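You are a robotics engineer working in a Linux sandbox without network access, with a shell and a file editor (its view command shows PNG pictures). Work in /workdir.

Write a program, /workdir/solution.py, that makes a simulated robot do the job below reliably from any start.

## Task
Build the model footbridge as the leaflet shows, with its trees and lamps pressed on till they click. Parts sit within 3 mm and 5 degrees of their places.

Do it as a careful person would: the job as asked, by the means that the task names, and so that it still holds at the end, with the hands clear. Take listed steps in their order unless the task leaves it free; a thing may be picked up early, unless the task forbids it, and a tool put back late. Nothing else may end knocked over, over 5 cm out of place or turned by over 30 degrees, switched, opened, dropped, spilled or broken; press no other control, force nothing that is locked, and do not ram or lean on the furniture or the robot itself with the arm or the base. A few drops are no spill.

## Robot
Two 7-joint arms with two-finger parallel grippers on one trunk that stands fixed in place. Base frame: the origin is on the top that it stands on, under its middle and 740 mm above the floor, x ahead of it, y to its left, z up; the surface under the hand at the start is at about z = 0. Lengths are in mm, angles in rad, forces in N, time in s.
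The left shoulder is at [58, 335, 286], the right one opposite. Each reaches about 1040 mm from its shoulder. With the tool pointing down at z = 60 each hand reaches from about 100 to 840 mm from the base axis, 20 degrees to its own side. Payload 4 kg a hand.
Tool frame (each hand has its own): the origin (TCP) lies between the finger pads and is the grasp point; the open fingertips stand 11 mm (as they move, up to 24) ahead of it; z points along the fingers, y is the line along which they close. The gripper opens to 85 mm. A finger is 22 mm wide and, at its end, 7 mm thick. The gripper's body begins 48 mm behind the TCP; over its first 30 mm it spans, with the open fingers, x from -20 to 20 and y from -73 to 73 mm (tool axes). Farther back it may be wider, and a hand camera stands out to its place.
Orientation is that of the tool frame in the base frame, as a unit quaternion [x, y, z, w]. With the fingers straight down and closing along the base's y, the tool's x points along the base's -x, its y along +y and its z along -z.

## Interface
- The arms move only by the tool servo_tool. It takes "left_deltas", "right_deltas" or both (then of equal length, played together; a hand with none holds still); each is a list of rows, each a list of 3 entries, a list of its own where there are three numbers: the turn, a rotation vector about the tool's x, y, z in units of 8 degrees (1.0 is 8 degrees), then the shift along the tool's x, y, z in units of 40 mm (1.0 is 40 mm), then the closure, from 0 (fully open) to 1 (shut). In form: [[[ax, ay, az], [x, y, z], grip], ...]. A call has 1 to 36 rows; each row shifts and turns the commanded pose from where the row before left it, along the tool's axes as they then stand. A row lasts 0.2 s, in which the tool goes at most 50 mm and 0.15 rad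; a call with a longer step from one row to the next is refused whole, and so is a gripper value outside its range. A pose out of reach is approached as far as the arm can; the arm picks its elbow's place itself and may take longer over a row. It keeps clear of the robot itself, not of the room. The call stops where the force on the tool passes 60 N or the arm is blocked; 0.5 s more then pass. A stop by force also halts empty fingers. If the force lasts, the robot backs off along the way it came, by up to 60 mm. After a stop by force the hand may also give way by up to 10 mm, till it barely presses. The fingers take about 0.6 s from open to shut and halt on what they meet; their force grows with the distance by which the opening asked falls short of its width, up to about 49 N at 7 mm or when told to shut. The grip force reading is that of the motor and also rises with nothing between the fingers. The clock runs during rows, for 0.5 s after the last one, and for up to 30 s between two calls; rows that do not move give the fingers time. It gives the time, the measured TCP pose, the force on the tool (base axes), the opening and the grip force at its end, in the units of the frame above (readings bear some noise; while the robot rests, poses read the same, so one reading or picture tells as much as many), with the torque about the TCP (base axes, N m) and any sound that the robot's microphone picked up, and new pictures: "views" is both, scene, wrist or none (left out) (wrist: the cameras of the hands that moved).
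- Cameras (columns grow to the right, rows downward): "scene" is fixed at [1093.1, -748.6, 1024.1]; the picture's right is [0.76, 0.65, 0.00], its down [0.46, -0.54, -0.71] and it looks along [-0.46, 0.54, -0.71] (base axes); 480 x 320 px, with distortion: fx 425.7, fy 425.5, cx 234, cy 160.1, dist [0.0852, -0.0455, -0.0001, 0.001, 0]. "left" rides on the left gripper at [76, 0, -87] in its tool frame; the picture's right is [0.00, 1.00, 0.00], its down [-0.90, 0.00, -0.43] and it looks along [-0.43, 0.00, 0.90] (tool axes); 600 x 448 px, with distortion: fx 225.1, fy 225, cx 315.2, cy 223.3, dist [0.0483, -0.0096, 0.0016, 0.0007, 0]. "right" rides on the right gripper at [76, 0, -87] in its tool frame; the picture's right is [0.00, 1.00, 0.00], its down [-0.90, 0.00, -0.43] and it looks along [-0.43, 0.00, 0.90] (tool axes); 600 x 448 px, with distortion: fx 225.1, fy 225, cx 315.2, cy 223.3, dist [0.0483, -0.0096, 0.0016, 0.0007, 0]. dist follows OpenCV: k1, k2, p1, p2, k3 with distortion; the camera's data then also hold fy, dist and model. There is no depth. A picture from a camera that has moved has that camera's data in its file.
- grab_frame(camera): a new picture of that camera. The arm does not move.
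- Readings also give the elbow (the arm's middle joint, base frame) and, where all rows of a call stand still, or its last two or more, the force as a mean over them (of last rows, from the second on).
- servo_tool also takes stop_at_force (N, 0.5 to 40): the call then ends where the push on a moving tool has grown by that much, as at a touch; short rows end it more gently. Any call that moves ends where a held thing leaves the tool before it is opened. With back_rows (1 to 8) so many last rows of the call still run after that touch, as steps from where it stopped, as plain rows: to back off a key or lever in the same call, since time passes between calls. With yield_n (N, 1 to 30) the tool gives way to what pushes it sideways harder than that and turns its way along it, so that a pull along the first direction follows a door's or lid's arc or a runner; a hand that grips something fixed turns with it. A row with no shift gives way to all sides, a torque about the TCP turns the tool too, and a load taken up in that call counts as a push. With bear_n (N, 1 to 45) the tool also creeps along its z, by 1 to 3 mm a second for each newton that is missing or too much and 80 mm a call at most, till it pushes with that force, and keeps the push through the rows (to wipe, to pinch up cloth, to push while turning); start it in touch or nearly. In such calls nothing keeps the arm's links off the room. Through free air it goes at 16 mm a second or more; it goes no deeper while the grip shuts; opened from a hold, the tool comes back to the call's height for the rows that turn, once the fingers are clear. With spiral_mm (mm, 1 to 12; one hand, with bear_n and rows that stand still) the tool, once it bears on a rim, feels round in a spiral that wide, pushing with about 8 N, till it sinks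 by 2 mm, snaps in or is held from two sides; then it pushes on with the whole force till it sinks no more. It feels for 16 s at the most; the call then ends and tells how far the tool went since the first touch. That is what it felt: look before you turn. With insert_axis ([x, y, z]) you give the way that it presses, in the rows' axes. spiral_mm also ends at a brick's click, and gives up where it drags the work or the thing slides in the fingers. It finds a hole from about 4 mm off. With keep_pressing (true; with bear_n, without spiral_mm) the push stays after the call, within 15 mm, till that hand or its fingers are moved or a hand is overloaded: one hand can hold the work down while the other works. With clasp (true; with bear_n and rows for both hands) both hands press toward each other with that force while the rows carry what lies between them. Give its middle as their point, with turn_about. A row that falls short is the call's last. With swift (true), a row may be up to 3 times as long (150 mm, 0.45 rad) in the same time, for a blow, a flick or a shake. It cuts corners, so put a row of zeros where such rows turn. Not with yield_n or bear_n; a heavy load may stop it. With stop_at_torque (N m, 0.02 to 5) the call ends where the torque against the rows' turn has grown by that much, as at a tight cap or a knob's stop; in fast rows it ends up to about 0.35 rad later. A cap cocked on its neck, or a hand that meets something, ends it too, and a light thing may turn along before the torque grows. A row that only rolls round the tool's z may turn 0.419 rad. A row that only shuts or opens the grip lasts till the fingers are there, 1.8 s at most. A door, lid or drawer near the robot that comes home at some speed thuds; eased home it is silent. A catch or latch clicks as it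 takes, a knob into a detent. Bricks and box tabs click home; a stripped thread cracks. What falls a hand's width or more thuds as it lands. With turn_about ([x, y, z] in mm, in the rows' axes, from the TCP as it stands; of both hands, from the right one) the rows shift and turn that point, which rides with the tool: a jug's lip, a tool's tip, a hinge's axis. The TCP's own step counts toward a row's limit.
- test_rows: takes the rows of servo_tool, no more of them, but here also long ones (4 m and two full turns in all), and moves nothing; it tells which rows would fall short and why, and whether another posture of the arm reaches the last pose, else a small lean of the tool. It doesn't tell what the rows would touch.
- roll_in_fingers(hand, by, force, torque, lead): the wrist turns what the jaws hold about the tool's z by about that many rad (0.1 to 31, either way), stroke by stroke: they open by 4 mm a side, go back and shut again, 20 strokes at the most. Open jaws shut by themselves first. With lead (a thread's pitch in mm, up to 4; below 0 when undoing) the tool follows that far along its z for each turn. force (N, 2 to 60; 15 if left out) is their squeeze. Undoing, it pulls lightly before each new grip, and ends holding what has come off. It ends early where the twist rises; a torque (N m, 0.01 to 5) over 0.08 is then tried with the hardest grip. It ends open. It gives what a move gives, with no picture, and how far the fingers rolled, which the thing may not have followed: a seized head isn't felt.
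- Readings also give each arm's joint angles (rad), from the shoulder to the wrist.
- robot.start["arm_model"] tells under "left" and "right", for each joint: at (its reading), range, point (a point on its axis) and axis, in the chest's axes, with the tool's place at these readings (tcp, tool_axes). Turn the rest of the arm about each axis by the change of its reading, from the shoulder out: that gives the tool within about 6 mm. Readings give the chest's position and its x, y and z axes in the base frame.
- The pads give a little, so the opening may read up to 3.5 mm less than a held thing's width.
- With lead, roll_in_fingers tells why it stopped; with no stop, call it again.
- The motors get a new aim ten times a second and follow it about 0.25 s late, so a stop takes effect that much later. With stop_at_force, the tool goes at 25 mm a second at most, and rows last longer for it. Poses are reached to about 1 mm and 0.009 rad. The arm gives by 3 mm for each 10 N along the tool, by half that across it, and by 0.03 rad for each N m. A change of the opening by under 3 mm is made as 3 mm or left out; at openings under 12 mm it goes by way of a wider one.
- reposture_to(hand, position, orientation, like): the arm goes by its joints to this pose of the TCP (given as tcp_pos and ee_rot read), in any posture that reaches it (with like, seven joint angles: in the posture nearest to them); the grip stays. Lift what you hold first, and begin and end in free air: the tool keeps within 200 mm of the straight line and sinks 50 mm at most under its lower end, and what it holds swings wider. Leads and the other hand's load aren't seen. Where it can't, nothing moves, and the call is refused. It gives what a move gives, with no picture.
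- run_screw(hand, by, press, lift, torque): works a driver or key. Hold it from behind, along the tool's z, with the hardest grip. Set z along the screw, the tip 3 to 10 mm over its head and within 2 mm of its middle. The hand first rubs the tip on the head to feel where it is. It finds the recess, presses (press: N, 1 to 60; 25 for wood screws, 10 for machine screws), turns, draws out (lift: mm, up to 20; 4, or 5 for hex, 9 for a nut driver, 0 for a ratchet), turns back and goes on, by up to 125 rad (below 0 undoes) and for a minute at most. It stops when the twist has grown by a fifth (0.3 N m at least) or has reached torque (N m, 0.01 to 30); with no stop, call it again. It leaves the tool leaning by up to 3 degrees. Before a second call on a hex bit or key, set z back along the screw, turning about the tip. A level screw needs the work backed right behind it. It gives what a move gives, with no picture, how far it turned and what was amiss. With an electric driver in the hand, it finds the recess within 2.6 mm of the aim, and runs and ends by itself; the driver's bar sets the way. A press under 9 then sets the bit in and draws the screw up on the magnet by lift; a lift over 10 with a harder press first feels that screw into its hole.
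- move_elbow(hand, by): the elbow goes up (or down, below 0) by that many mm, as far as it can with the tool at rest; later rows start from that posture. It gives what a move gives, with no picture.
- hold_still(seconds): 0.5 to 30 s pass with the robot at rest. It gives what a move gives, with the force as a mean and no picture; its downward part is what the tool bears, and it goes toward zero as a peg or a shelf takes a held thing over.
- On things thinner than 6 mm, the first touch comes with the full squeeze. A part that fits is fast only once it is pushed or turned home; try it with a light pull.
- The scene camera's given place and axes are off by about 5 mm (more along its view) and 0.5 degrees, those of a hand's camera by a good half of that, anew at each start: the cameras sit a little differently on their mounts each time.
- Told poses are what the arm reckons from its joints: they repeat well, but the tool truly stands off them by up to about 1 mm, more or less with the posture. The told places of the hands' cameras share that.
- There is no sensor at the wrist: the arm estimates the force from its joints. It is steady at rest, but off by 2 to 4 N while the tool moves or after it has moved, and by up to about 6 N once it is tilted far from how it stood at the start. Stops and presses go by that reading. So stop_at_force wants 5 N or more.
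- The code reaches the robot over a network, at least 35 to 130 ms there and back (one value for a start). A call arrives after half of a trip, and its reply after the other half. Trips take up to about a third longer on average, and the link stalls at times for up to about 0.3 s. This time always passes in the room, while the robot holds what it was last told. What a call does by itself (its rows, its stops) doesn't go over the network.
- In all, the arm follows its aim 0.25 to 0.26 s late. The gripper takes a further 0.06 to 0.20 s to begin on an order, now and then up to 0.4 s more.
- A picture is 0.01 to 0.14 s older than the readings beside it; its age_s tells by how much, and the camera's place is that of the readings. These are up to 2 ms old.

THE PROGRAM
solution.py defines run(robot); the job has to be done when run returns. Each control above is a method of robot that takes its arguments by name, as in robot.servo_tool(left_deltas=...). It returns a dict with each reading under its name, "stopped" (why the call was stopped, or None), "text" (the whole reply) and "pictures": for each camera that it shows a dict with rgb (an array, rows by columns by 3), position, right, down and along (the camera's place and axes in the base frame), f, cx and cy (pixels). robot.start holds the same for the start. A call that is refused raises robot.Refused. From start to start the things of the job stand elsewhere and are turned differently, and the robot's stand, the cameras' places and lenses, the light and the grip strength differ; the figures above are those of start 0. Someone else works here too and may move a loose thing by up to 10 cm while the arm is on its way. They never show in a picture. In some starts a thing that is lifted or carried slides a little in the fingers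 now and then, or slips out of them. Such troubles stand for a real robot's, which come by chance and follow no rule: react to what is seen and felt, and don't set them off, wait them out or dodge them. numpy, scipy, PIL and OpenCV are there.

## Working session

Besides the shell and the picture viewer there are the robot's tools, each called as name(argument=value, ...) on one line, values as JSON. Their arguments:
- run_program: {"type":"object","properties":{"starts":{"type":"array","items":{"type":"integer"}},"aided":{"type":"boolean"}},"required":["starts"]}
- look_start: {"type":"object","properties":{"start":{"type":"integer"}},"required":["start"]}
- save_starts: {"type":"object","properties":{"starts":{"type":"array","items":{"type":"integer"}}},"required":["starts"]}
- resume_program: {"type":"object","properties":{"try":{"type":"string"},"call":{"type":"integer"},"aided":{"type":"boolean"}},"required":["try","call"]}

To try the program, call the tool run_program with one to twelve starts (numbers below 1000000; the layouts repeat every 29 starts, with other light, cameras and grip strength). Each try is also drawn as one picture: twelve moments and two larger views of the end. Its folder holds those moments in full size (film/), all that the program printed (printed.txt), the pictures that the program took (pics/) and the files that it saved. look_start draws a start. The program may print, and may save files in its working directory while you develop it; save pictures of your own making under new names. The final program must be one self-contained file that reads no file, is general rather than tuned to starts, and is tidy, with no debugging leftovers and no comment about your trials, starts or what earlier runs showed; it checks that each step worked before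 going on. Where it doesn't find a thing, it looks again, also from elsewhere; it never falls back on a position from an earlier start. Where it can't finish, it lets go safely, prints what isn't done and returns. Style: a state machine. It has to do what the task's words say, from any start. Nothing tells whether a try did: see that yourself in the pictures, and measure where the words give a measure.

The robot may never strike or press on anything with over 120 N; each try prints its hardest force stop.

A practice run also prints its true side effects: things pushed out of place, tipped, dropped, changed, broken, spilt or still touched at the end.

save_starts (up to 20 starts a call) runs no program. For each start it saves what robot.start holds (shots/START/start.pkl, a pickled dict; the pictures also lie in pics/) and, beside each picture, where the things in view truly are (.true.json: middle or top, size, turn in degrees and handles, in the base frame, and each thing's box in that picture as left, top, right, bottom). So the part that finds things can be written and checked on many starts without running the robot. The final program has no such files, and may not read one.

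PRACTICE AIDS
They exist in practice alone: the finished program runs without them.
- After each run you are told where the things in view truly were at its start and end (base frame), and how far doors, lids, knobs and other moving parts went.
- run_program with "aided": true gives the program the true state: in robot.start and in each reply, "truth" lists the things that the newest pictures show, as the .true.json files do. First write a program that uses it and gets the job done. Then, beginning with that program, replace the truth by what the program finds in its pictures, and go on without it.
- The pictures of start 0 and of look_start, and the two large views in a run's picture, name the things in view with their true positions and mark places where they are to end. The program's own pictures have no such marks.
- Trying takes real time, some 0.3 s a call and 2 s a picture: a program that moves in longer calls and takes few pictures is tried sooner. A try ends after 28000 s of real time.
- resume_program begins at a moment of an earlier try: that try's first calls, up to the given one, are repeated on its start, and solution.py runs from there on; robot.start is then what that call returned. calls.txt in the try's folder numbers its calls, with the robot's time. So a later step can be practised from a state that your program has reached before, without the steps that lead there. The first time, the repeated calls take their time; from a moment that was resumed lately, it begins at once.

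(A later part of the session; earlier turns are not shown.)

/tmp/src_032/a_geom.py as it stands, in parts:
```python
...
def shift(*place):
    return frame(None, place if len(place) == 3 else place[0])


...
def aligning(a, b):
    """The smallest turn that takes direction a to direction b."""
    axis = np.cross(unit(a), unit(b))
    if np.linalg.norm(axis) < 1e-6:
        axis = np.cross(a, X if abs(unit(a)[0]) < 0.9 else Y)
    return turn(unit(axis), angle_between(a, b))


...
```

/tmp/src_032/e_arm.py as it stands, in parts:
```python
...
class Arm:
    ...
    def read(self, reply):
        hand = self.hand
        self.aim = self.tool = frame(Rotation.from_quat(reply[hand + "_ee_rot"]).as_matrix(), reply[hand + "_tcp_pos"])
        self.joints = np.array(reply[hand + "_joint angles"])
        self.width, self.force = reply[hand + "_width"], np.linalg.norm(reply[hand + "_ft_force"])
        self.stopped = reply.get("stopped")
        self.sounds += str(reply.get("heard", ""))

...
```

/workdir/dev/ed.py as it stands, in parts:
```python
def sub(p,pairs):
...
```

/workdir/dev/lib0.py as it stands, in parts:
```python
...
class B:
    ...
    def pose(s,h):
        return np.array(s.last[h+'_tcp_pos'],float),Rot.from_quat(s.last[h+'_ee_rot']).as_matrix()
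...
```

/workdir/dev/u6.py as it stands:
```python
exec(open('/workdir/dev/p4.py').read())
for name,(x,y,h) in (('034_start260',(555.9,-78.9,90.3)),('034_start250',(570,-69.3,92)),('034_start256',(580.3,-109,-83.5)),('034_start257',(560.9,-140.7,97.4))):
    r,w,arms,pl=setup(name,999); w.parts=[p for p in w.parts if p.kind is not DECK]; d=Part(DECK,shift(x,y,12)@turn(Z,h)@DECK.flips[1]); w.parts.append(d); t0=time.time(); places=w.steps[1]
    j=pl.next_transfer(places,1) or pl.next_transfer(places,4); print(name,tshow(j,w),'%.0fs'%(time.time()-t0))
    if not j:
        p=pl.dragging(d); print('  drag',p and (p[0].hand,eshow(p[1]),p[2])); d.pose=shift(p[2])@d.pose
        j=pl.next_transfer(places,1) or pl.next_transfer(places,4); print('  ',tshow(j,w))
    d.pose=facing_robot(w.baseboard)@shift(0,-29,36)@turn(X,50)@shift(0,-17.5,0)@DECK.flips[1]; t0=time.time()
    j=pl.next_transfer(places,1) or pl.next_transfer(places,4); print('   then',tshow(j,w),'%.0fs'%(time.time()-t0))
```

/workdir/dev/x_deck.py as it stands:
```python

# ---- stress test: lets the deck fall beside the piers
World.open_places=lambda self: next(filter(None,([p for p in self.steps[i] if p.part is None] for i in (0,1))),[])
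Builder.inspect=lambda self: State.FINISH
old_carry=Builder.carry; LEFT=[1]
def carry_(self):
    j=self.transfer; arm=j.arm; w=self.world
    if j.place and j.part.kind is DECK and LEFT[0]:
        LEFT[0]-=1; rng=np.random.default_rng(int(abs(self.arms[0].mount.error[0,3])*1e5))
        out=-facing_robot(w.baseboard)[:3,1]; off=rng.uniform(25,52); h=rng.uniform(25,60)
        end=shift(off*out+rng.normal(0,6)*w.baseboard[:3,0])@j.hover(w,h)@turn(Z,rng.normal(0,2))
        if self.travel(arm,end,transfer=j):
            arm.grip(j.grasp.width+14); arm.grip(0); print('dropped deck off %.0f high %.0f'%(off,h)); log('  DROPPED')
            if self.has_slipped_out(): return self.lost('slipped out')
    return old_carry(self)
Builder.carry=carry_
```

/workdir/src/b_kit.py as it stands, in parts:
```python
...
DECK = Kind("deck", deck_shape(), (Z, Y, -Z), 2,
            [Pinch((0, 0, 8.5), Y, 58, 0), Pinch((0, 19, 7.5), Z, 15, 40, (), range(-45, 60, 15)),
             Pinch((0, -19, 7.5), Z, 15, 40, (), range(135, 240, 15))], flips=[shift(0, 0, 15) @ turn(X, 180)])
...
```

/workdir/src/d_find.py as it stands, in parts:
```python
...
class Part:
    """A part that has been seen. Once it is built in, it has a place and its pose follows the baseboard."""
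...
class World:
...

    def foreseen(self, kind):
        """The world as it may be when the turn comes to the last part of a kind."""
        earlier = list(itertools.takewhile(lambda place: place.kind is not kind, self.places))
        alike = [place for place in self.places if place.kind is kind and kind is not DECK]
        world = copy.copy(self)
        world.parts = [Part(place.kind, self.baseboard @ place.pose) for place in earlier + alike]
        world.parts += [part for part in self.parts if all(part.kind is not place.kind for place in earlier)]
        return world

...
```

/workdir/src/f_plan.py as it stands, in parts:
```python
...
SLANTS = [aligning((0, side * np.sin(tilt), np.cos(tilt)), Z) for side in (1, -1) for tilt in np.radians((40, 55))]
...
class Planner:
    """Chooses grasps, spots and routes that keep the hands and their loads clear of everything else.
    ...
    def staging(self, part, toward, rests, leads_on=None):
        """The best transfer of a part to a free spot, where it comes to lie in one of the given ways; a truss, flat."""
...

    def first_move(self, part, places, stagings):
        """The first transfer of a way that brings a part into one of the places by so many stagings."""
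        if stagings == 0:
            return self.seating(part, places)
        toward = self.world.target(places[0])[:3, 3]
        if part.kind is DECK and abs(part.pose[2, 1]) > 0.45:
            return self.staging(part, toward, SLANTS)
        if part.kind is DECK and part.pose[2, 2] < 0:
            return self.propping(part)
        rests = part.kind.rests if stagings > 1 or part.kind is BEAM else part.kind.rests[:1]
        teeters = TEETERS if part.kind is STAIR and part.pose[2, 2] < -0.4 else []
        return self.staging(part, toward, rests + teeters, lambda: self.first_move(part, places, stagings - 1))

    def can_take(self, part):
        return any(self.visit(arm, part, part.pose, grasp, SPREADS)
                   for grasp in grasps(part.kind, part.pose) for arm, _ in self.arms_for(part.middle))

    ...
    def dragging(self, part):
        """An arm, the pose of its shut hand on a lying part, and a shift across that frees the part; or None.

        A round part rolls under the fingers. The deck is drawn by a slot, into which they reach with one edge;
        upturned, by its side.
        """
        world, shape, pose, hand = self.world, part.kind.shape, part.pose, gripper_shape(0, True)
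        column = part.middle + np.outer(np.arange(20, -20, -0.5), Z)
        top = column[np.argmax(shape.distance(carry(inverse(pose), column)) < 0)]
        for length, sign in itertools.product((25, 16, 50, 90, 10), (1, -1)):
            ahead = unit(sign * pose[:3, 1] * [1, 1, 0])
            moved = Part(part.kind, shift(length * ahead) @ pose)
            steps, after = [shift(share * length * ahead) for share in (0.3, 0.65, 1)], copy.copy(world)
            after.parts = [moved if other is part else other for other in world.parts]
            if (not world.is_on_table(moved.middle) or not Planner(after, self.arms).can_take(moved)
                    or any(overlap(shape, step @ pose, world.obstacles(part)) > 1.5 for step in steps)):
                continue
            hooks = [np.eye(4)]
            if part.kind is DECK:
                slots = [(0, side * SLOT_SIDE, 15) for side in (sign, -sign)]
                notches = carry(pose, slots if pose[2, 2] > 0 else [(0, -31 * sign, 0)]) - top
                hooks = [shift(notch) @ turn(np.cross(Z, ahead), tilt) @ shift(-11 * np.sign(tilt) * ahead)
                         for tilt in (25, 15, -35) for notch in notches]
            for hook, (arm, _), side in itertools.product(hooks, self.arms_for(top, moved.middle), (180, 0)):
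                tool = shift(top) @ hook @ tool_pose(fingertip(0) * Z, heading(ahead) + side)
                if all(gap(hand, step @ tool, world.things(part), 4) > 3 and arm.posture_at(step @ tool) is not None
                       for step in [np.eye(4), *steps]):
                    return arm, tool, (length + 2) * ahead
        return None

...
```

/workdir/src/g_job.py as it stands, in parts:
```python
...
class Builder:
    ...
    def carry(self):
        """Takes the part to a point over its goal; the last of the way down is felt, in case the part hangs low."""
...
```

```bash
cd /workdir && for s in 260 250 256 257; do echo "== $s"; sed -n '/deck slipped out/,$p' runs/035_start$s/log.txt | grep "part deck\|  plan\|DRAG\|SETBACK\|refit deck" | sed 's/\[ */[/g; s/ *\]/]/g; s/  */ /g; s/\. / /g; s/\.\]/]/g; s/tcp in part.*//; s/cost.*lean/lean/' | cut -c1-120 | head -24; done
```

```text
== 260
 SETBACK the deck slipped out
 part deck [561.6 -68.8 19.5] [-0 -0 -90.1] 0.66 c0.91
 SETBACK no deck is to be had
 part deck [561.2 -68.7 19.5] [-0 0 -90] 0.67 c0.96
 DRAG ('right', '[539.2 -68.7 53.6] e[180 -25 180]', array([27 , -0.02, -0]))
 SETBACK no deck is to be had
 part deck [582.7 -68.1 19.5] [0 -0 90.3] 0.65 c0.95
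 plan deck [583 -68 20] right place 2 lean 0/0 cam -90/-91 
 refit deck [-0 -0 36.2] e[0.9 -0.1 -0.1] support 0.69
== 250
 SETBACK the deck slipped out
 part deck [557 -76.1 28.3] [-168.6 1.6 83.2] 0.69 c0.98
 plan deck [557 -76 28] right place [505.8 -69.9 68.9] e[-150 -0.1 90] lean 12/30 cam 83/90 
 refit deck [0 -51.2 40.5] e[-150 0 0] support 0.07
 SETBACK the deck didn't stay
 part deck [505.8 -70.2 52.9] [135.9 0 -90.1] 0.58 c0.98
 plan deck [506 -70 53] right place [572 -62.9 35.8] e[55 0 90] lean 53/45 cam -103/100 
 refit deck [7 -117.4 7.3] e[55 0.1 0] support 0.26
 SETBACK the deck didn't stay
 part deck [556 -64.4 19.5] [-0 0 -89.6] 0.63 c0.95
 SETBACK no deck is to be had
 part deck [555.9 -64.6 19.5] [0 -0 90.4] 0.57 c0.94
 DRAG ('right', '[573.9 -64.5 53.2] e[180 15 0.4]', array([27 , 0.2, -0]))
 SETBACK no deck is to be had
 part deck [579.8 -63 19.5] [-0 -0 90.2] 0.58 c0.97
 plan deck [580 -63 20] right place 2 lean 0/0 cam -90/-90 
 refit deck [-0 -0.6 36] e[0.3 -0.2 -0.3] support 0.6
== 256
 SETBACK the deck slipped out
 part deck [572.8 -114.2 27.7] [163.1 0.1 -83.8] 0.67 c0.97
 plan deck [573 -114 28] right place [527.3 -119 68.2] e[150 -0 -83.8] lean 17/30 cam -84/-84 
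 refit deck [-0.8 -53 40.4] e[150.1 -0.2 -179.7] support 0.4
 SETBACK no deck is to be had
 part deck [524.4 -119.8 54.2] [133.3 -0.1 -83.5] 0.58 c0.98
 plan deck [524 -120 54] right place [601.7 -128.5 35.8] e[55 0 96.2] lean 43/35 cam 96/-84 
 SETBACK the deck slid in the fingers
 refit deck [-17.5 -123.6 7.9] e[54.5 -0 0] support 0.36
 plan deck [607 -128 40] right place [601.7 -128.5 35.8] e[55 0 96.2] lean 35/35 cam 96/96 
 SETBACK the deck isn't where it was
 part deck [584.9 -132 19.5] [-0 0 -83.7] 0.59 c0.92
 DRAG ('right', '[563 -134.5 53.6] e[180 25 6.3]', array([26.84, 2.97, -0]))
 SETBACK no deck is to be had
 part deck [606.6 -129.1 19.5] [-0 0 96.2] 0.60 c0.97
 plan deck [607 -129 20] right place 2 lean 0/0 cam -84/-84 
 refit deck [-0.1 -0.6 35.9] e[0.9 -0.1 -0.3] support 0.62
== 257
 SETBACK the deck slipped out
 part deck [578.2 -143.3 24.5] [-179.4 -2.1 -71.6] 0.70 c0.96
 part deck [578.2 -143.3 24.5] [-179.4 -2.1 -71.6] 0.70 c0.96
 plan deck [578 -143 24] right place [498.6 -149.8 64.4] e[139.8 -0 -86.4] lean 2/40 cam -72/-86 
 refit deck [0 51.7 36.6] e[140 0 0] support 0.11
 SETBACK the deck didn't stay
 part deck [500.5 -149.9 52.6] [-138.9 -0 93.5] 0.61 c0.98
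 plan!BOLD deck [501 -150 53] left place [572.1 -93.4 35.8] e[-55 0 -86.4] lean 55/45 cam 107/-96 
 refit deck [-51.7 128.6 8.2] e[-54.8 0 0] support 0.25
 SETBACK the deck didn't stay
 part deck [555.5 -92.2 19.5] [0 0 -87.4] 0.63 c0.92
 SETBACK no deck is to be had
 part deck [555.6 -92.2 19.5] [0 -0 92.6] 0.66 c0.93
 DRAG ('right', '[533.6 -93.2 53.6] e[180 25 2.6]', array([26.97, 1.25, -0]))
 SETBACK no deck is to be had
 part deck [580 -90.1 19.5] [0 -0 -87.3] 0.65 c0.94
 plan deck [580 -90 20] right place 2 lean 0/0 cam 93/93 
 refit deck [-0.1 -0 36] e[-0.6 0.1 0.1] support 0.71
```

```bash
cd /workdir && cat > /tmp/e5.py <<'E'
exec(open('/workdir/dev/ed.py').read())
sub('src/f_plan.py',[
('''    def first_move(self, part, places, stagings):''','''    def tips_free(self, deck):
        """Whether a slanting deck can be taken once it has tipped over about its lower edge."""
        edge = carry(deck.pose, (0, -29 * np.sign(deck.pose[2, 1]), 0))
        flat = Part(DECK, shift(edge) @ aligning(deck.pose[:3, 2], Z) @ shift(-edge) @ deck.pose)
        return Planner(self.world.with_parts({deck: flat}), self.arms).can_take(flat)

    def first_move(self, part, places, stagings):'''),
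('''            return self.staging(part, toward, SLANTS)
''','''            return (self.staging(part, toward, SLANTS, lambda: self.tips_free(part))
                    or self.staging(part, toward, SLANTS))
'''),
('''            steps, after = [shift(share * length * ahead) for share in (0.3, 0.65, 1)], copy.copy(world)
            after.parts = [moved if other is part else other for other in world.parts]
''','''            steps, after = [shift(share * length * ahead) for share in (0.3, 0.65, 1)], world.with_parts({part: moved})
'''),
])
sub('src/d_find.py',[
('''    def foreseen(self, kind):''','''    def with_parts(self, changes):
        """The world as it would be with some parts replaced by others."""
        world = copy.copy(self)
        world.parts = [changes.get(part, part) for part in self.parts]
        return world

    def foreseen(self, kind):'''),
])
E
python /tmp/e5.py && python dev/u6.py 2>&1 | grep then | cut -c1-160; awk 'length>120{print FILENAME": "FNR}' src/*.py; dev/build.sh dev/hooks.py dev/x_deck.py
```

```text
   then deck [496. -68.  56.] right [455.15 -65.94  52.48] e[-55.     0.   -30.57] cost 99 width 15 open 33/23 lean 40/35 tcp [ -0. -32.   8.] 4s
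   then deck [501. -70.  55.] right [460.01 -68.33  51.76] e[-55.   0. -30.] cost 99 width 15 open 33/23 lean 40/35 tcp [ -0. -32.   8.] 6s
   then deck [ 521. -119.   56.] right [ 485.12 -111.1    51.82] e[-55.     0.   156.38] cost 99 width 15 open 33/23 lean 40/35 tcp [ -0. -32.   8.] 4s
   then deck [ 492. -149.   55.] left [ 471.17 -151.82   51.65] e[-55.     0.   153.74] cost 101 width 15 open 33/23 lean 40/35 tcp [ -0. -32.   8.] 4s
2583 solution.py
```

run_program(starts=[249,251,254,255,258,261])

```text
start 249: the program ran to its end; ended at 887 s after 387 calls; force stops 0; side effects: none; picture: runs/036_start249/film.png
truly, at the start (base frame, mm): bridge baseboard middle [459.0, -164.0, 25.0], turned 90.0 degrees; bridge deck middle [614.0, -165.0, 20.0], turned 90.0 degrees; bridge pier middle [529.0, 101.0, 36.0], turned 90.0 degrees; bridge stair middle [545.0, 277.0, 17.0], turned -4.0 degrees; bridge truss middle [508.0, -474.0, 55.0], turned 180.0 degrees; bridge pier middle [555.0, 162.0, 36.0], turned -173.0 degrees; bridge stair middle [416.0, 223.0, 38.0], turned -60.0 degrees; bridge truss middle [508.0, -529.0, 55.0], turned 180.0 degrees; cross beam middle [670.0, -460.0, 17.0], turned 178.0 degrees; cross beam middle [572.0, -327.0, 17.0], turned 116.0 degrees; cross beam middle [608.0, -425.0, 17.0], turned 90.0 degrees; model street lamp middle [629.0, 10.0, 54.0], turned 90.0 degrees; model tree middle [447.0, 136.0, 27.0], turned 62.0 degrees; model street lamp middle [629.0, 65.0, 54.0], turned 90.0 degrees; model tree middle [345.0, 99.0, 18.0], turned -160.0 degrees; bridge project board middle [529.0, -164.0, 11.0], turned 90.0 degrees
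truly, at the end (base frame, mm): bridge baseboard middle [459.0, -164.0, 25.0], turned 90.0 degrees; bridge deck middle [459.0, -164.0, 72.0], turned -90.0 degrees; bridge pier middle [458.0, -269.0, 52.0], turned 90.0 degrees; bridge stair middle [545.0, 277.0, 17.0], turned -4.0 degrees; bridge truss middle [508.0, -474.0, 55.0], turned 180.0 degrees; bridge pier middle [459.0, -60.0, 52.0], turned 89.0 degrees; bridge stair middle [416.0, 223.0, 38.0], turned -60.0 degrees; bridge truss middle [508.0, -529.0, 55.0], turned 180.0 degrees; cross beam middle [670.0, -460.0, 17.0], turned 178.0 degrees; cross beam middle [572.0, -327.0, 17.0], turned 116.0 degrees; cross beam middle [608.0, -425.0, 17.0], turned 90.0 degrees; model street lamp middle [629.0, 10.0, 54.0], turned 90.0 degrees; model tree middle [445.0, 138.0, 27.0], turned 139.0 degrees; model street lamp middle [629.0, 65.0, 54.0], turned 90.0 degrees; model tree middle [345.0, 99.0, 18.0], turned -161.0 degrees; orange t-shirt middle [180.0, -644.0, 39.0], its own corners (two of the hem, then the upper outer ends) [[185.0, -563.0, 6.0], [203.0, -639.0, 5.0], [82.0, -660.0, 5.0], [253.0, -583.0, 7.0]], the middle of its top edge [128.0, -736.0, 6.0], 17% lying open
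Setback: things have moved
dropped deck off 41 high 35
Setback: the deck slipped out
Setback: no deck is to be had
Setback: no deck is to be had
Setback: no deck is to be had
Setback: no deck is to be had
Setback: no deck is to be had
Setback: no deck is to be had
Setback: the deck slid in the fingers
Setback: no deck is to be had
Setback: the deck slid in the fingers
Setback: the deck didn't stay
Not in place: stair, stair, truss, truss, cross beam, cross beam, cross beam, tree, tree, lamp, lamp
views 92 calls 199 cpu 281

start 251: the program ran to its end; ended at 1037 s after 351 calls; force stops 0; side effects: none; picture: runs/036_start251/film.png
truly, at the start (base frame, mm): bridge baseboard middle [405.0, -70.0, 25.0], turned 90.0 degrees; bridge deck middle [560.0, -70.0, 20.0], turned 90.0 degrees; bridge pier middle [521.0, 186.0, 36.0], turned 153.0 degrees; bridge stair middle [620.0, 217.0, 38.0], turned 173.0 degrees; bridge truss middle [455.0, -380.0, 55.0], turned -180.0 degrees; bridge pier middle [523.0, 298.0, 36.0], turned 150.0 degrees; bridge stair middle [519.0, 377.0, 26.0], turned -179.0 degrees; bridge truss middle [455.0, -435.0, 55.0], turned -180.0 degrees; cross beam middle [555.0, -238.0, 17.0], turned 90.0 degrees; cross beam middle [361.0, -340.0, 17.0], turned 52.0 degrees; cross beam middle [572.0, -342.0, 17.0], turned 105.0 degrees; model street lamp middle [575.0, 105.0, 54.0], turned 90.0 degrees; model tree middle [628.0, 162.0, 27.0], turned -123.0 degrees; model street lamp middle [575.0, 160.0, 54.0], turned 90.0 degrees; model tree middle [291.0, 250.0, 18.0], turned -104.0 degrees; bridge leaflet middle [185.0, 20.0, 133.0], turned 86.0 degrees
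truly, at the end (base frame, mm): bridge baseboard middle [405.0, -70.0, 25.0], turned 90.0 degrees; bridge deck middle [489.0, -75.0, 30.0], turned 90.0 degrees; bridge pier middle [406.0, -175.0, 52.0], turned 91.0 degrees; bridge stair middle [620.0, 217.0, 38.0], turned 173.0 degrees; bridge truss middle [455.0, -380.0, 55.0], turned -180.0 degrees; bridge pier middle [405.0, 35.0, 52.0], turned 90.0 degrees; bridge stair middle [519.0, 377.0, 26.0], turned -179.0 degrees; bridge truss middle [455.0, -435.0, 55.0], turned -180.0 degrees; cross beam middle [555.0, -238.0, 17.0], turned 90.0 degrees; cross beam middle [361.0, -340.0, 17.0], turned 52.0 degrees; cross beam middle [572.0, -342.0, 17.0], turned 105.0 degrees; model street lamp middle [575.0, 105.0, 54.0], turned 90.0 degrees; model tree middle [628.0, 162.0, 27.0], turned -123.0 degrees; model street lamp middle [575.0, 160.0, 54.0], turned 90.0 degrees; model tree middle [290.0, 248.0, 18.0], turned -100.0 degrees; orange t-shirt middle [130.0, -544.0, 39.0], its own corners (two of the hem, then the upper outer ends) [[135.0, -463.0, 6.0], [153.0, -539.0, 5.0], [32.0, -560.0, 5.0], [203.0, -483.0, 7.0]], the middle of its top edge [77.0, -636.0, 6.0], 17% lying open
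dropped deck off 31 high 44
Setback: the deck slipped out
Setback: no deck is to be had
Setback: no deck is to be had
Setback: the deck didn't stay
Setback: no deck is to be had
Setback: no deck is to be had
Setback: no deck is to be had
Setback: no deck is to be had
Setback: no deck is to be had
Setback: no deck is to be had
Setback: no deck is to be had
Setback: no deck is to be had
Setback: no deck is to be had
Setback: no deck is to be had
Not in place: deck, stair, stair, truss, truss, cross beam, cross beam, cross beam, tree, tree, lamp, lamp
views 88 calls 166 cpu 687

start 254: the program ran to its end; ended at 672 s after 305 calls; force stops 0; side effects: none; picture: runs/036_start254/film.png
truly, at the start (base frame, mm): bridge baseboard middle [455.0, -70.0, 25.0], turned 90.0 degrees; bridge deck middle [610.0, -70.0, 20.0], turned 90.0 degrees; bridge pier middle [514.0, 180.0, 36.0], turned -112.0 degrees; bridge stair middle [341.0, 267.0, 32.0], turned -9.0 degrees; bridge truss middle [505.0, -380.0, 55.0], turned 180.0 degrees; bridge pier middle [576.0, 294.0, 36.0], turned -97.0 degrees; bridge stair middle [354.0, 339.0, 34.0], turned 149.0 degrees; bridge truss middle [505.0, -435.0, 55.0], turned 180.0 degrees; cross beam middle [409.0, -329.0, 17.0], turned -58.0 degrees; cross beam middle [651.0, -320.0, 17.0], turned 41.0 degrees; cross beam middle [478.0, -323.0, 17.0], turned 49.0 degrees; model street lamp middle [625.0, 105.0, 54.0], turned 90.0 degrees; model tree middle [478.0, 371.0, 15.0], turned 51.0 degrees; model street lamp middle [625.0, 160.0, 54.0], turned 90.0 degrees; model tree middle [670.0, 378.0, 15.0], turned 21.0 degrees; bridge leaflet middle [212.0, -38.0, 133.0], turned 92.0 degrees
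truly, at the end (base frame, mm): bridge baseboard middle [455.0, -70.0, 25.0], turned 90.0 degrees; bridge deck middle [456.0, -70.0, 72.0], turned -90.0 degrees; bridge pier middle [455.0, 35.0, 52.0], turned -90.0 degrees; bridge stair middle [341.0, 267.0, 32.0], turned -9.0 degrees; bridge truss middle [505.0, -380.0, 55.0], turned 180.0 degrees; bridge pier middle [455.0, -175.0, 52.0], turned 90.0 degrees; bridge stair middle [353.0, 339.0, 34.0], turned 149.0 degrees; bridge truss middle [505.0, -435.0, 55.0], turned 180.0 degrees; cross beam middle [409.0, -329.0, 17.0], turned -58.0 degrees; cross beam middle [651.0, -320.0, 17.0], turned 41.0 degrees; cross beam middle [478.0, -323.0, 17.0], turned 49.0 degrees; model street lamp middle [625.0, 105.0, 54.0], turned 90.0 degrees; model tree middle [478.0, 371.0, 15.0], turned 51.0 degrees; model street lamp middle [625.0, 160.0, 54.0], turned 90.0 degrees; model tree middle [670.0, 378.0, 15.0], turned 21.0 degrees; orange t-shirt middle [180.0, -544.0, 39.0], its own corners (two of the hem, then the upper outer ends) [[185.0, -463.0, 6.0], [203.0, -539.0, 5.0], [82.0, -560.0, 5.0], [253.0, -483.0, 7.0]], the middle of its top edge [127.0, -636.0, 6.0], 17% lying open
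Setback: the pier slid in the fingers
dropped deck off 31 high 30
Setback: the deck slipped out
Setback: no deck is to be had
Setback: no deck is to be had
Setback: no deck is to be had
Setback: no deck is to be had
Setback: no deck is to be had
Setback: the deck didn't stay
Not in place: stair, stair, truss, truss, cross beam, cross beam, cross beam, tree, tree, lamp, lamp
views 73 calls 159 cpu 240

start 255: the program ran to its end; ended at 435 s after 237 calls; force stops 0; side effects: none; picture: runs/036_start255/film.png
truly, at the start (base frame, mm): bridge baseboard middle [455.0, -70.0, 25.0], turned 90.0 degrees; bridge deck middle [610.0, -70.0, 20.0], turned 90.0 degrees; bridge pier middle [557.0, 185.0, 36.0], turned -157.0 degrees; bridge stair middle [442.0, 252.0, 38.0], turned -43.0 degrees; bridge truss middle [505.0, -380.0, 55.0], turned -180.0 degrees; bridge pier middle [546.0, 284.0, 36.0], turned 143.0 degrees; bridge stair middle [446.0, 389.0, 17.0], turned -28.0 degrees; bridge truss middle [505.0, -435.0, 55.0], turned -180.0 degrees; cross beam middle [512.0, -308.0, 17.0], turned 92.0 degrees; cross beam middle [432.0, -326.0, 17.0], turned -121.0 degrees; cross beam middle [666.0, -288.0, 17.0], turned 46.0 degrees; model street lamp middle [625.0, 105.0, 54.0], turned 90.0 degrees; model tree middle [324.0, 272.0, 15.0], turned -148.0 degrees; model street lamp middle [625.0, 160.0, 54.0], turned 90.0 degrees; model tree middle [655.0, 300.0, 27.0], turned 91.0 degrees; bridge project board middle [525.0, -70.0, 11.0], turned 90.0 degrees
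truly, at the end (base frame, mm): bridge baseboard middle [455.0, -70.0, 25.0], turned 90.0 degrees; bridge deck middle [456.0, -70.0, 72.0], turned 90.0 degrees; bridge pier middle [455.0, -175.0, 52.0], turned 90.0 degrees; bridge stair middle [442.0, 252.0, 38.0], turned -43.0 degrees; bridge truss middle [505.0, -380.0, 55.0], turned -180.0 degrees; bridge pier middle [455.0, 35.0, 52.0], turned 90.0 degrees; bridge stair middle [446.0, 389.0, 17.0], turned -28.0 degrees; bridge truss middle [505.0, -435.0, 55.0], turned -180.0 degrees; cross beam middle [512.0, -308.0, 17.0], turned 92.0 degrees; cross beam middle [432.0, -326.0, 17.0], turned -121.0 degrees; cross beam middle [666.0, -288.0, 17.0], turned 47.0 degrees; model street lamp middle [625.0, 105.0, 54.0], turned 90.0 degrees; model tree middle [324.0, 272.0, 15.0], turned -148.0 degrees; model street lamp middle [625.0, 160.0, 54.0], turned 90.0 degrees; model tree middle [655.0, 300.0, 27.0], turned 91.0 degrees; orange t-shirt middle [180.0, -544.0, 39.0], its own corners (two of the hem, then the upper outer ends) [[185.0, -463.0, 6.0], [203.0, -539.0, 5.0], [82.0, -560.0, 5.0], [253.0, -483.0, 7.0]], the middle of its top edge [127.0, -636.0, 6.0], 17% lying open
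Setback: the pier slipped out
Setback: the pier slid in the fingers
dropped deck off 52 high 33
Setback: the deck slipped out
Not in place: stair, stair, truss, truss, cross beam, cross beam, cross beam, tree, tree, lamp, lamp
views 56 calls 133 cpu 178

start 258: the program ran to its end; ended at 458 s after 239 calls; force stops 0; side effects: none; picture: runs/036_start258/film.png
truly, at the start (base frame, mm): bridge baseboard middle [457.0, -65.0, 25.0], turned 91.0 degrees; bridge deck middle [580.0, -113.0, 20.0], turned -90.0 degrees; bridge pier middle [523.0, 201.0, 36.0], turned 91.0 degrees; bridge stair middle [472.0, 351.0, 34.0], turned 110.0 degrees; bridge truss middle [511.0, -374.0, 55.0], turned -179.0 degrees; bridge pier middle [506.0, 260.0, 36.0], turned 46.0 degrees; bridge stair middle [582.0, 362.0, 32.0], turned 161.0 degrees; bridge truss middle [512.0, -429.0, 55.0], turned -179.0 degrees; cross beam middle [450.0, -325.0, 17.0], turned -47.0 degrees; cross beam middle [595.0, -321.0, 17.0], turned 146.0 degrees; cross beam middle [673.0, -177.0, 17.0], turned 162.0 degrees; model street lamp middle [624.0, 112.0, 54.0], turned 91.0 degrees; model tree middle [675.0, 312.0, 27.0], turned 174.0 degrees; model street lamp middle [623.0, 167.0, 54.0], turned 91.0 degrees; model tree middle [673.0, 152.0, 27.0], turned -67.0 degrees; bridge leaflet middle [223.0, -59.0, 133.0], turned 83.0 degrees
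truly, at the end (base frame, mm): bridge baseboard middle [457.0, -65.0, 25.0], turned 91.0 degrees; bridge deck middle [456.0, -65.0, 72.0], turned 91.0 degrees; bridge pier middle [458.0, -171.0, 52.0], turned 90.0 degrees; bridge stair middle [472.0, 351.0, 34.0], turned 110.0 degrees; bridge truss middle [511.0, -374.0, 55.0], turned -179.0 degrees; bridge pier middle [455.0, 40.0, 52.0], turned -88.0 degrees; bridge stair middle [582.0, 362.0, 32.0], turned 161.0 degrees; bridge truss middle [512.0, -429.0, 55.0], turned -179.0 degrees; cross beam middle [450.0, -325.0, 17.0], turned -47.0 degrees; cross beam middle [595.0, -321.0, 17.0], turned 146.0 degrees; cross beam middle [673.0, -177.0, 17.0], turned 162.0 degrees; model street lamp middle [624.0, 112.0, 54.0], turned 91.0 degrees; model tree middle [675.0, 312.0, 27.0], turned 174.0 degrees; model street lamp middle [623.0, 167.0, 54.0], turned 91.0 degrees; model tree middle [673.0, 152.0, 27.0], turned -67.0 degrees; orange t-shirt middle [180.0, -544.0, 39.0], its own corners (two of the hem, then the upper outer ends) [[185.0, -463.0, 6.0], [203.0, -539.0, 5.0], [82.0, -560.0, 5.0], [253.0, -483.0, 7.0]], the middle of its top edge [127.0, -636.0, 6.0], 17% lying open
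dropped deck off 45 high 40
Setback: the deck slipped out
Setback: no deck is to be had
Setback: the deck didn't stay
Setback: the deck slid in the fingers
Not in place: stair, stair, truss, truss, cross beam, cross beam, cross beam, tree, tree, lamp, lamp
views 58 calls 128 cpu 153

start 261: the program ran to its end; ended at 294 s after 174 calls; force stops 0; side effects: none; picture: runs/036_start261/film.png
truly, at the start (base frame, mm): bridge baseboard middle [455.0, -70.0, 25.0], turned 90.0 degrees; bridge deck middle [610.0, -70.0, 20.0], turned 90.0 degrees; bridge pier middle [506.0, 213.0, 36.0], turned -174.0 degrees; bridge stair middle [311.0, 221.0, 17.0], turned 60.0 degrees; bridge truss middle [505.0, -380.0, 55.0], turned -180.0 degrees; bridge pier middle [519.0, 297.0, 36.0], turned 95.0 degrees; bridge stair middle [399.0, 366.0, 31.0], turned 45.0 degrees; bridge truss middle [505.0, -435.0, 55.0], turned -180.0 degrees; cross beam middle [673.0, -346.0, 17.0], turned -24.0 degrees; cross beam middle [405.0, -334.0, 17.0], turned 140.0 degrees; cross beam middle [531.0, -298.0, 17.0], turned 94.0 degrees; model street lamp middle [625.0, 105.0, 54.0], turned 90.0 degrees; model tree middle [459.0, 194.0, 27.0], turned 166.0 degrees; model street lamp middle [625.0, 160.0, 54.0], turned 90.0 degrees; model tree middle [549.0, 355.0, 17.0], turned 95.0 degrees; bridge leaflet middle [242.0, -61.0, 133.0], turned 89.0 degrees
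truly, at the end (base frame, mm): bridge baseboard middle [455.0, -70.0, 25.0], turned 90.0 degrees; bridge deck middle [455.0, -70.0, 72.0], turned 90.0 degrees; bridge pier middle [455.0, -175.0, 52.0], turned 90.0 degrees; bridge stair middle [311.0, 221.0, 17.0], turned 60.0 degrees; bridge truss middle [505.0, -380.0, 55.0], turned -180.0 degrees; bridge pier middle [455.0, 35.0, 52.0], turned 90.0 degrees; bridge stair middle [398.0, 366.0, 30.0], turned 46.0 degrees; bridge truss middle [505.0, -435.0, 55.0], turned -180.0 degrees; cross beam middle [673.0, -346.0, 17.0], turned -24.0 degrees; cross beam middle [405.0, -334.0, 17.0], turned 140.0 degrees; cross beam middle [531.0, -298.0, 17.0], turned 94.0 degrees; model street lamp middle [625.0, 105.0, 54.0], turned 90.0 degrees; model tree middle [457.0, 194.0, 27.0], turned -175.0 degrees; model street lamp middle [625.0, 160.0, 54.0], turned 90.0 degrees; model tree middle [549.0, 355.0, 17.0], turned 95.0 degrees; orange t-shirt middle [180.0, -544.0, 39.0], its own corners (two of the hem, then the upper outer ends) [[185.0, -463.0, 6.0], [203.0, -539.0, 5.0], [82.0, -560.0, 5.0], [253.0, -483.0, 7.0]], the middle of its top edge [128.0, -636.0, 6.0], 17% lying open
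Setback: the pier slid in the fingers
Setback: the pier slid in the fingers
Setback: the pier stood on a rim
dropped deck off 33 high 39
Setback: the deck slipped out
Not in place: stair, stair, truss, truss, cross beam, cross beam, cross beam, tree, tree, lamp, lamp
views 44 calls 91 cpu 98
```

```bash
cd /workdir; for s in 251 249 254; do echo "== $s"; sed -n '/deck slipped out/,$p' runs/036_start$s/log.txt | grep "part deck\|  plan\|DRAG\|refit deck\|^RESURVEY\|NO DRIVE" | sed 's/\[ */[/g; s/ *\]/]/g; s/  */ /g; s/\. / /g; s/\.\]/]/g; s/tcp in part.*//; s/cost.*lean/lean/; s/array//' | cut -c1-110 | head -18; done
```

```text
== 251
 part deck [512.9 -68.1 19.5] [-180 -0 87] 0.59 c0.94
 part deck [512.8 -67.7 19.5] [180 -0 -93] 0.67 c0.98
 DRAG ('right', '[482.1 -66.1 53.6] e[-180 -25 177]', ([26.96, -1.42, -0]))
 part deck [546.7 -69.6 19.5] [180 0 86.8] 0.62 c0.99
 plan deck [547 -70 20] right place [456.3 -70.1 65] e[-140 -0.3 90] lean 0/40 cam 87/90 
 refit deck [0 -51.7 36.6] e[-140 0 0] support 0.09
 part deck [455.2 -71.5 52.4] [-139.1 -0.1 88.5] 0.58 c0.98
 part deck [455.2 -71.4 52.1] [-139.1 -0 88.5] 0.56 c0.98
 DRAG ('right', '[436.9 -70.9 104.6] e[-180 -25 178.5]', ([26.99, -0.69, -0]))
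 part deck [488.5 -75.2 30.3] [-156.7 0 90] 0.67 c0.98
 part deck [488.4 -74.9 30.7] [156.8 0.1 -90] 0.65 c0.97
 DRAG None
 part deck [488.4 -75 30.5] [156.4 0.1 -90] 0.65 c0.98
 part deck [488.5 -75 30.4] [156.8 0 -90] 0.66 c0.97
 DRAG None
 part deck [488.6 -74.7 30.4] [156.9 -0.2 -90] 0.65 c0.97
 part deck [488.5 -74.8 30.5] [156.9 -0.1 -90] 0.65 c0.97
 DRAG None
== 249
 part deck [558.7 -157.6 19.5] [180 -0 -90] 0.64 c0.89
 part deck [558.5 -157.7 19.5] [180 -0 -90] 0.68 c0.90
 DRAG ('right', '[527.8 -157.6 53.6] e[180 25 -0]', ([27 , -0.01, -0]))
 part deck [558.7 -157.6 19.5] [180 0 -90] 0.67 c0.90
 part deck [558.7 -157.8 19.5] [180 -0 -90] 0.63 c0.90
 DRAG ('right', '[528 -157.8 53.6] e[180 25 0]', ([27., 0., -0]))
 part deck [558.8 -157.5 19.5] [180 -0 -90.1] 0.66 c0.90
 part deck [558.7 -157.6 19.5] [180 -0 -90] 0.67 c0.91
 DRAG ('right', '[527.9 -157.6 53.6] e[180 25 -0]', ([27., -0., -0]))
 part deck [589 -157.3 19.5] [-180 -0 -89.8] 0.65 c0.98
 plan deck [589 -157 19] right place [509.2 -163.3 68.6] e[149.7 0.1 -90] lean 0/30 cam -90/-90 
 refit deck [-1 -54.6 40.6] e[150.1 -0.3 -179.7] support 0.48
 part deck [506.5 -162.8 53.1] [134.2 -0 -89.8] 0.58 c0.98
 plan deck [506 -163 53] right place [477.7 -161.6 52] e[55 0 150] lean 52/45 cam 78/-20 
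 refit deck [1.7 -19.8 23.7] e[54.9 0.3 60] support 0.2
 part deck [471.6 -171 35.5] [0 -0 148.7] 0.61 c0.94
 plan deck [472 -171 36] right place 2 lean 0/0 cam -31/-90 
 refit deck [-0.3 0 35.9] e[1.1 -0.2 -0.3] support 0.62
== 254
 part deck [560.5 -74.3 19.5] [180 0 -92] 0.72 c0.94
 part deck [560.2 -74.1 19.5] [-180 0 88.1] 0.74 c0.98
 DRAG ('right', '[529.5 -73.1 53.6] e[180 -25 178.1]', ([26.99, -0.89, -0]))
 part deck [560.2 -74.3 19.5] [-180 -0 88.1] 0.75 c0.98
 part deck [560.3 -74.2 19.5] [180 -0 -91.9] 0.74 c0.98
 DRAG ('right', '[529.5 -73.2 53.6] e[-180 -25 178.1]', ([26.99, -0.9 , -0]))
 part deck [588.2 -74.5 19.5] [-180 -0 88.5] 0.71 c0.99
 plan deck [588 -75 20] right place [505.7 -71.1 68.4] e[-150.2 0.2 90] lean 0/30 cam 89/90 
 refit deck [-0.5 -53.6 40.9] e[-149.9 -0.3 -0.6] support 0.47
 part deck [502.7 -71.2 53.9] [133.5 -0 -90.6] 0.61 c0.98
 plan deck [503 -71 54] right place [474.6 -69.6 51.5] e[55 0 150] lean 44/35 cam 89/-30 
 refit deck [1.6 -20 23.7] e[54.9 -0.3 60] support 0.11
 part deck [464.9 -76 35.5] [-0 0 147] 0.70 c0.92
 plan deck [465 -76 36] right place 2 lean 0/0 cam -33/-90 
 refit deck [-0.2 -1 36.1] e[-0.7 0 -0.1] support 0.76
```

```bash
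cd /workdir && cat dev/build.sh && wc -l src/*.py && ls | head -80
```

```text
#!/bin/bash
# build.sh [extra dev files]: concatenates the sources into solution.py
cd /workdir; if [ $# = 0 ]; then cat src/*.py | grep -v '#DEV' > solution.py; else cat src/*.py "$@" > solution.py; fi
python3 -c "import ast;ast.parse(open('/workdir/solution.py').read())" && wc -l solution.py
   294 src/a_geom.py
   262 src/b_kit.py
   347 src/c_view.py
   498 src/d_find.py
   196 src/e_arm.py
   415 src/f_plan.py
   471 src/g_job.py
  2483 total
dev
pics
runs
shots
solution.py
src
start0
summ.py
summ2.py
```

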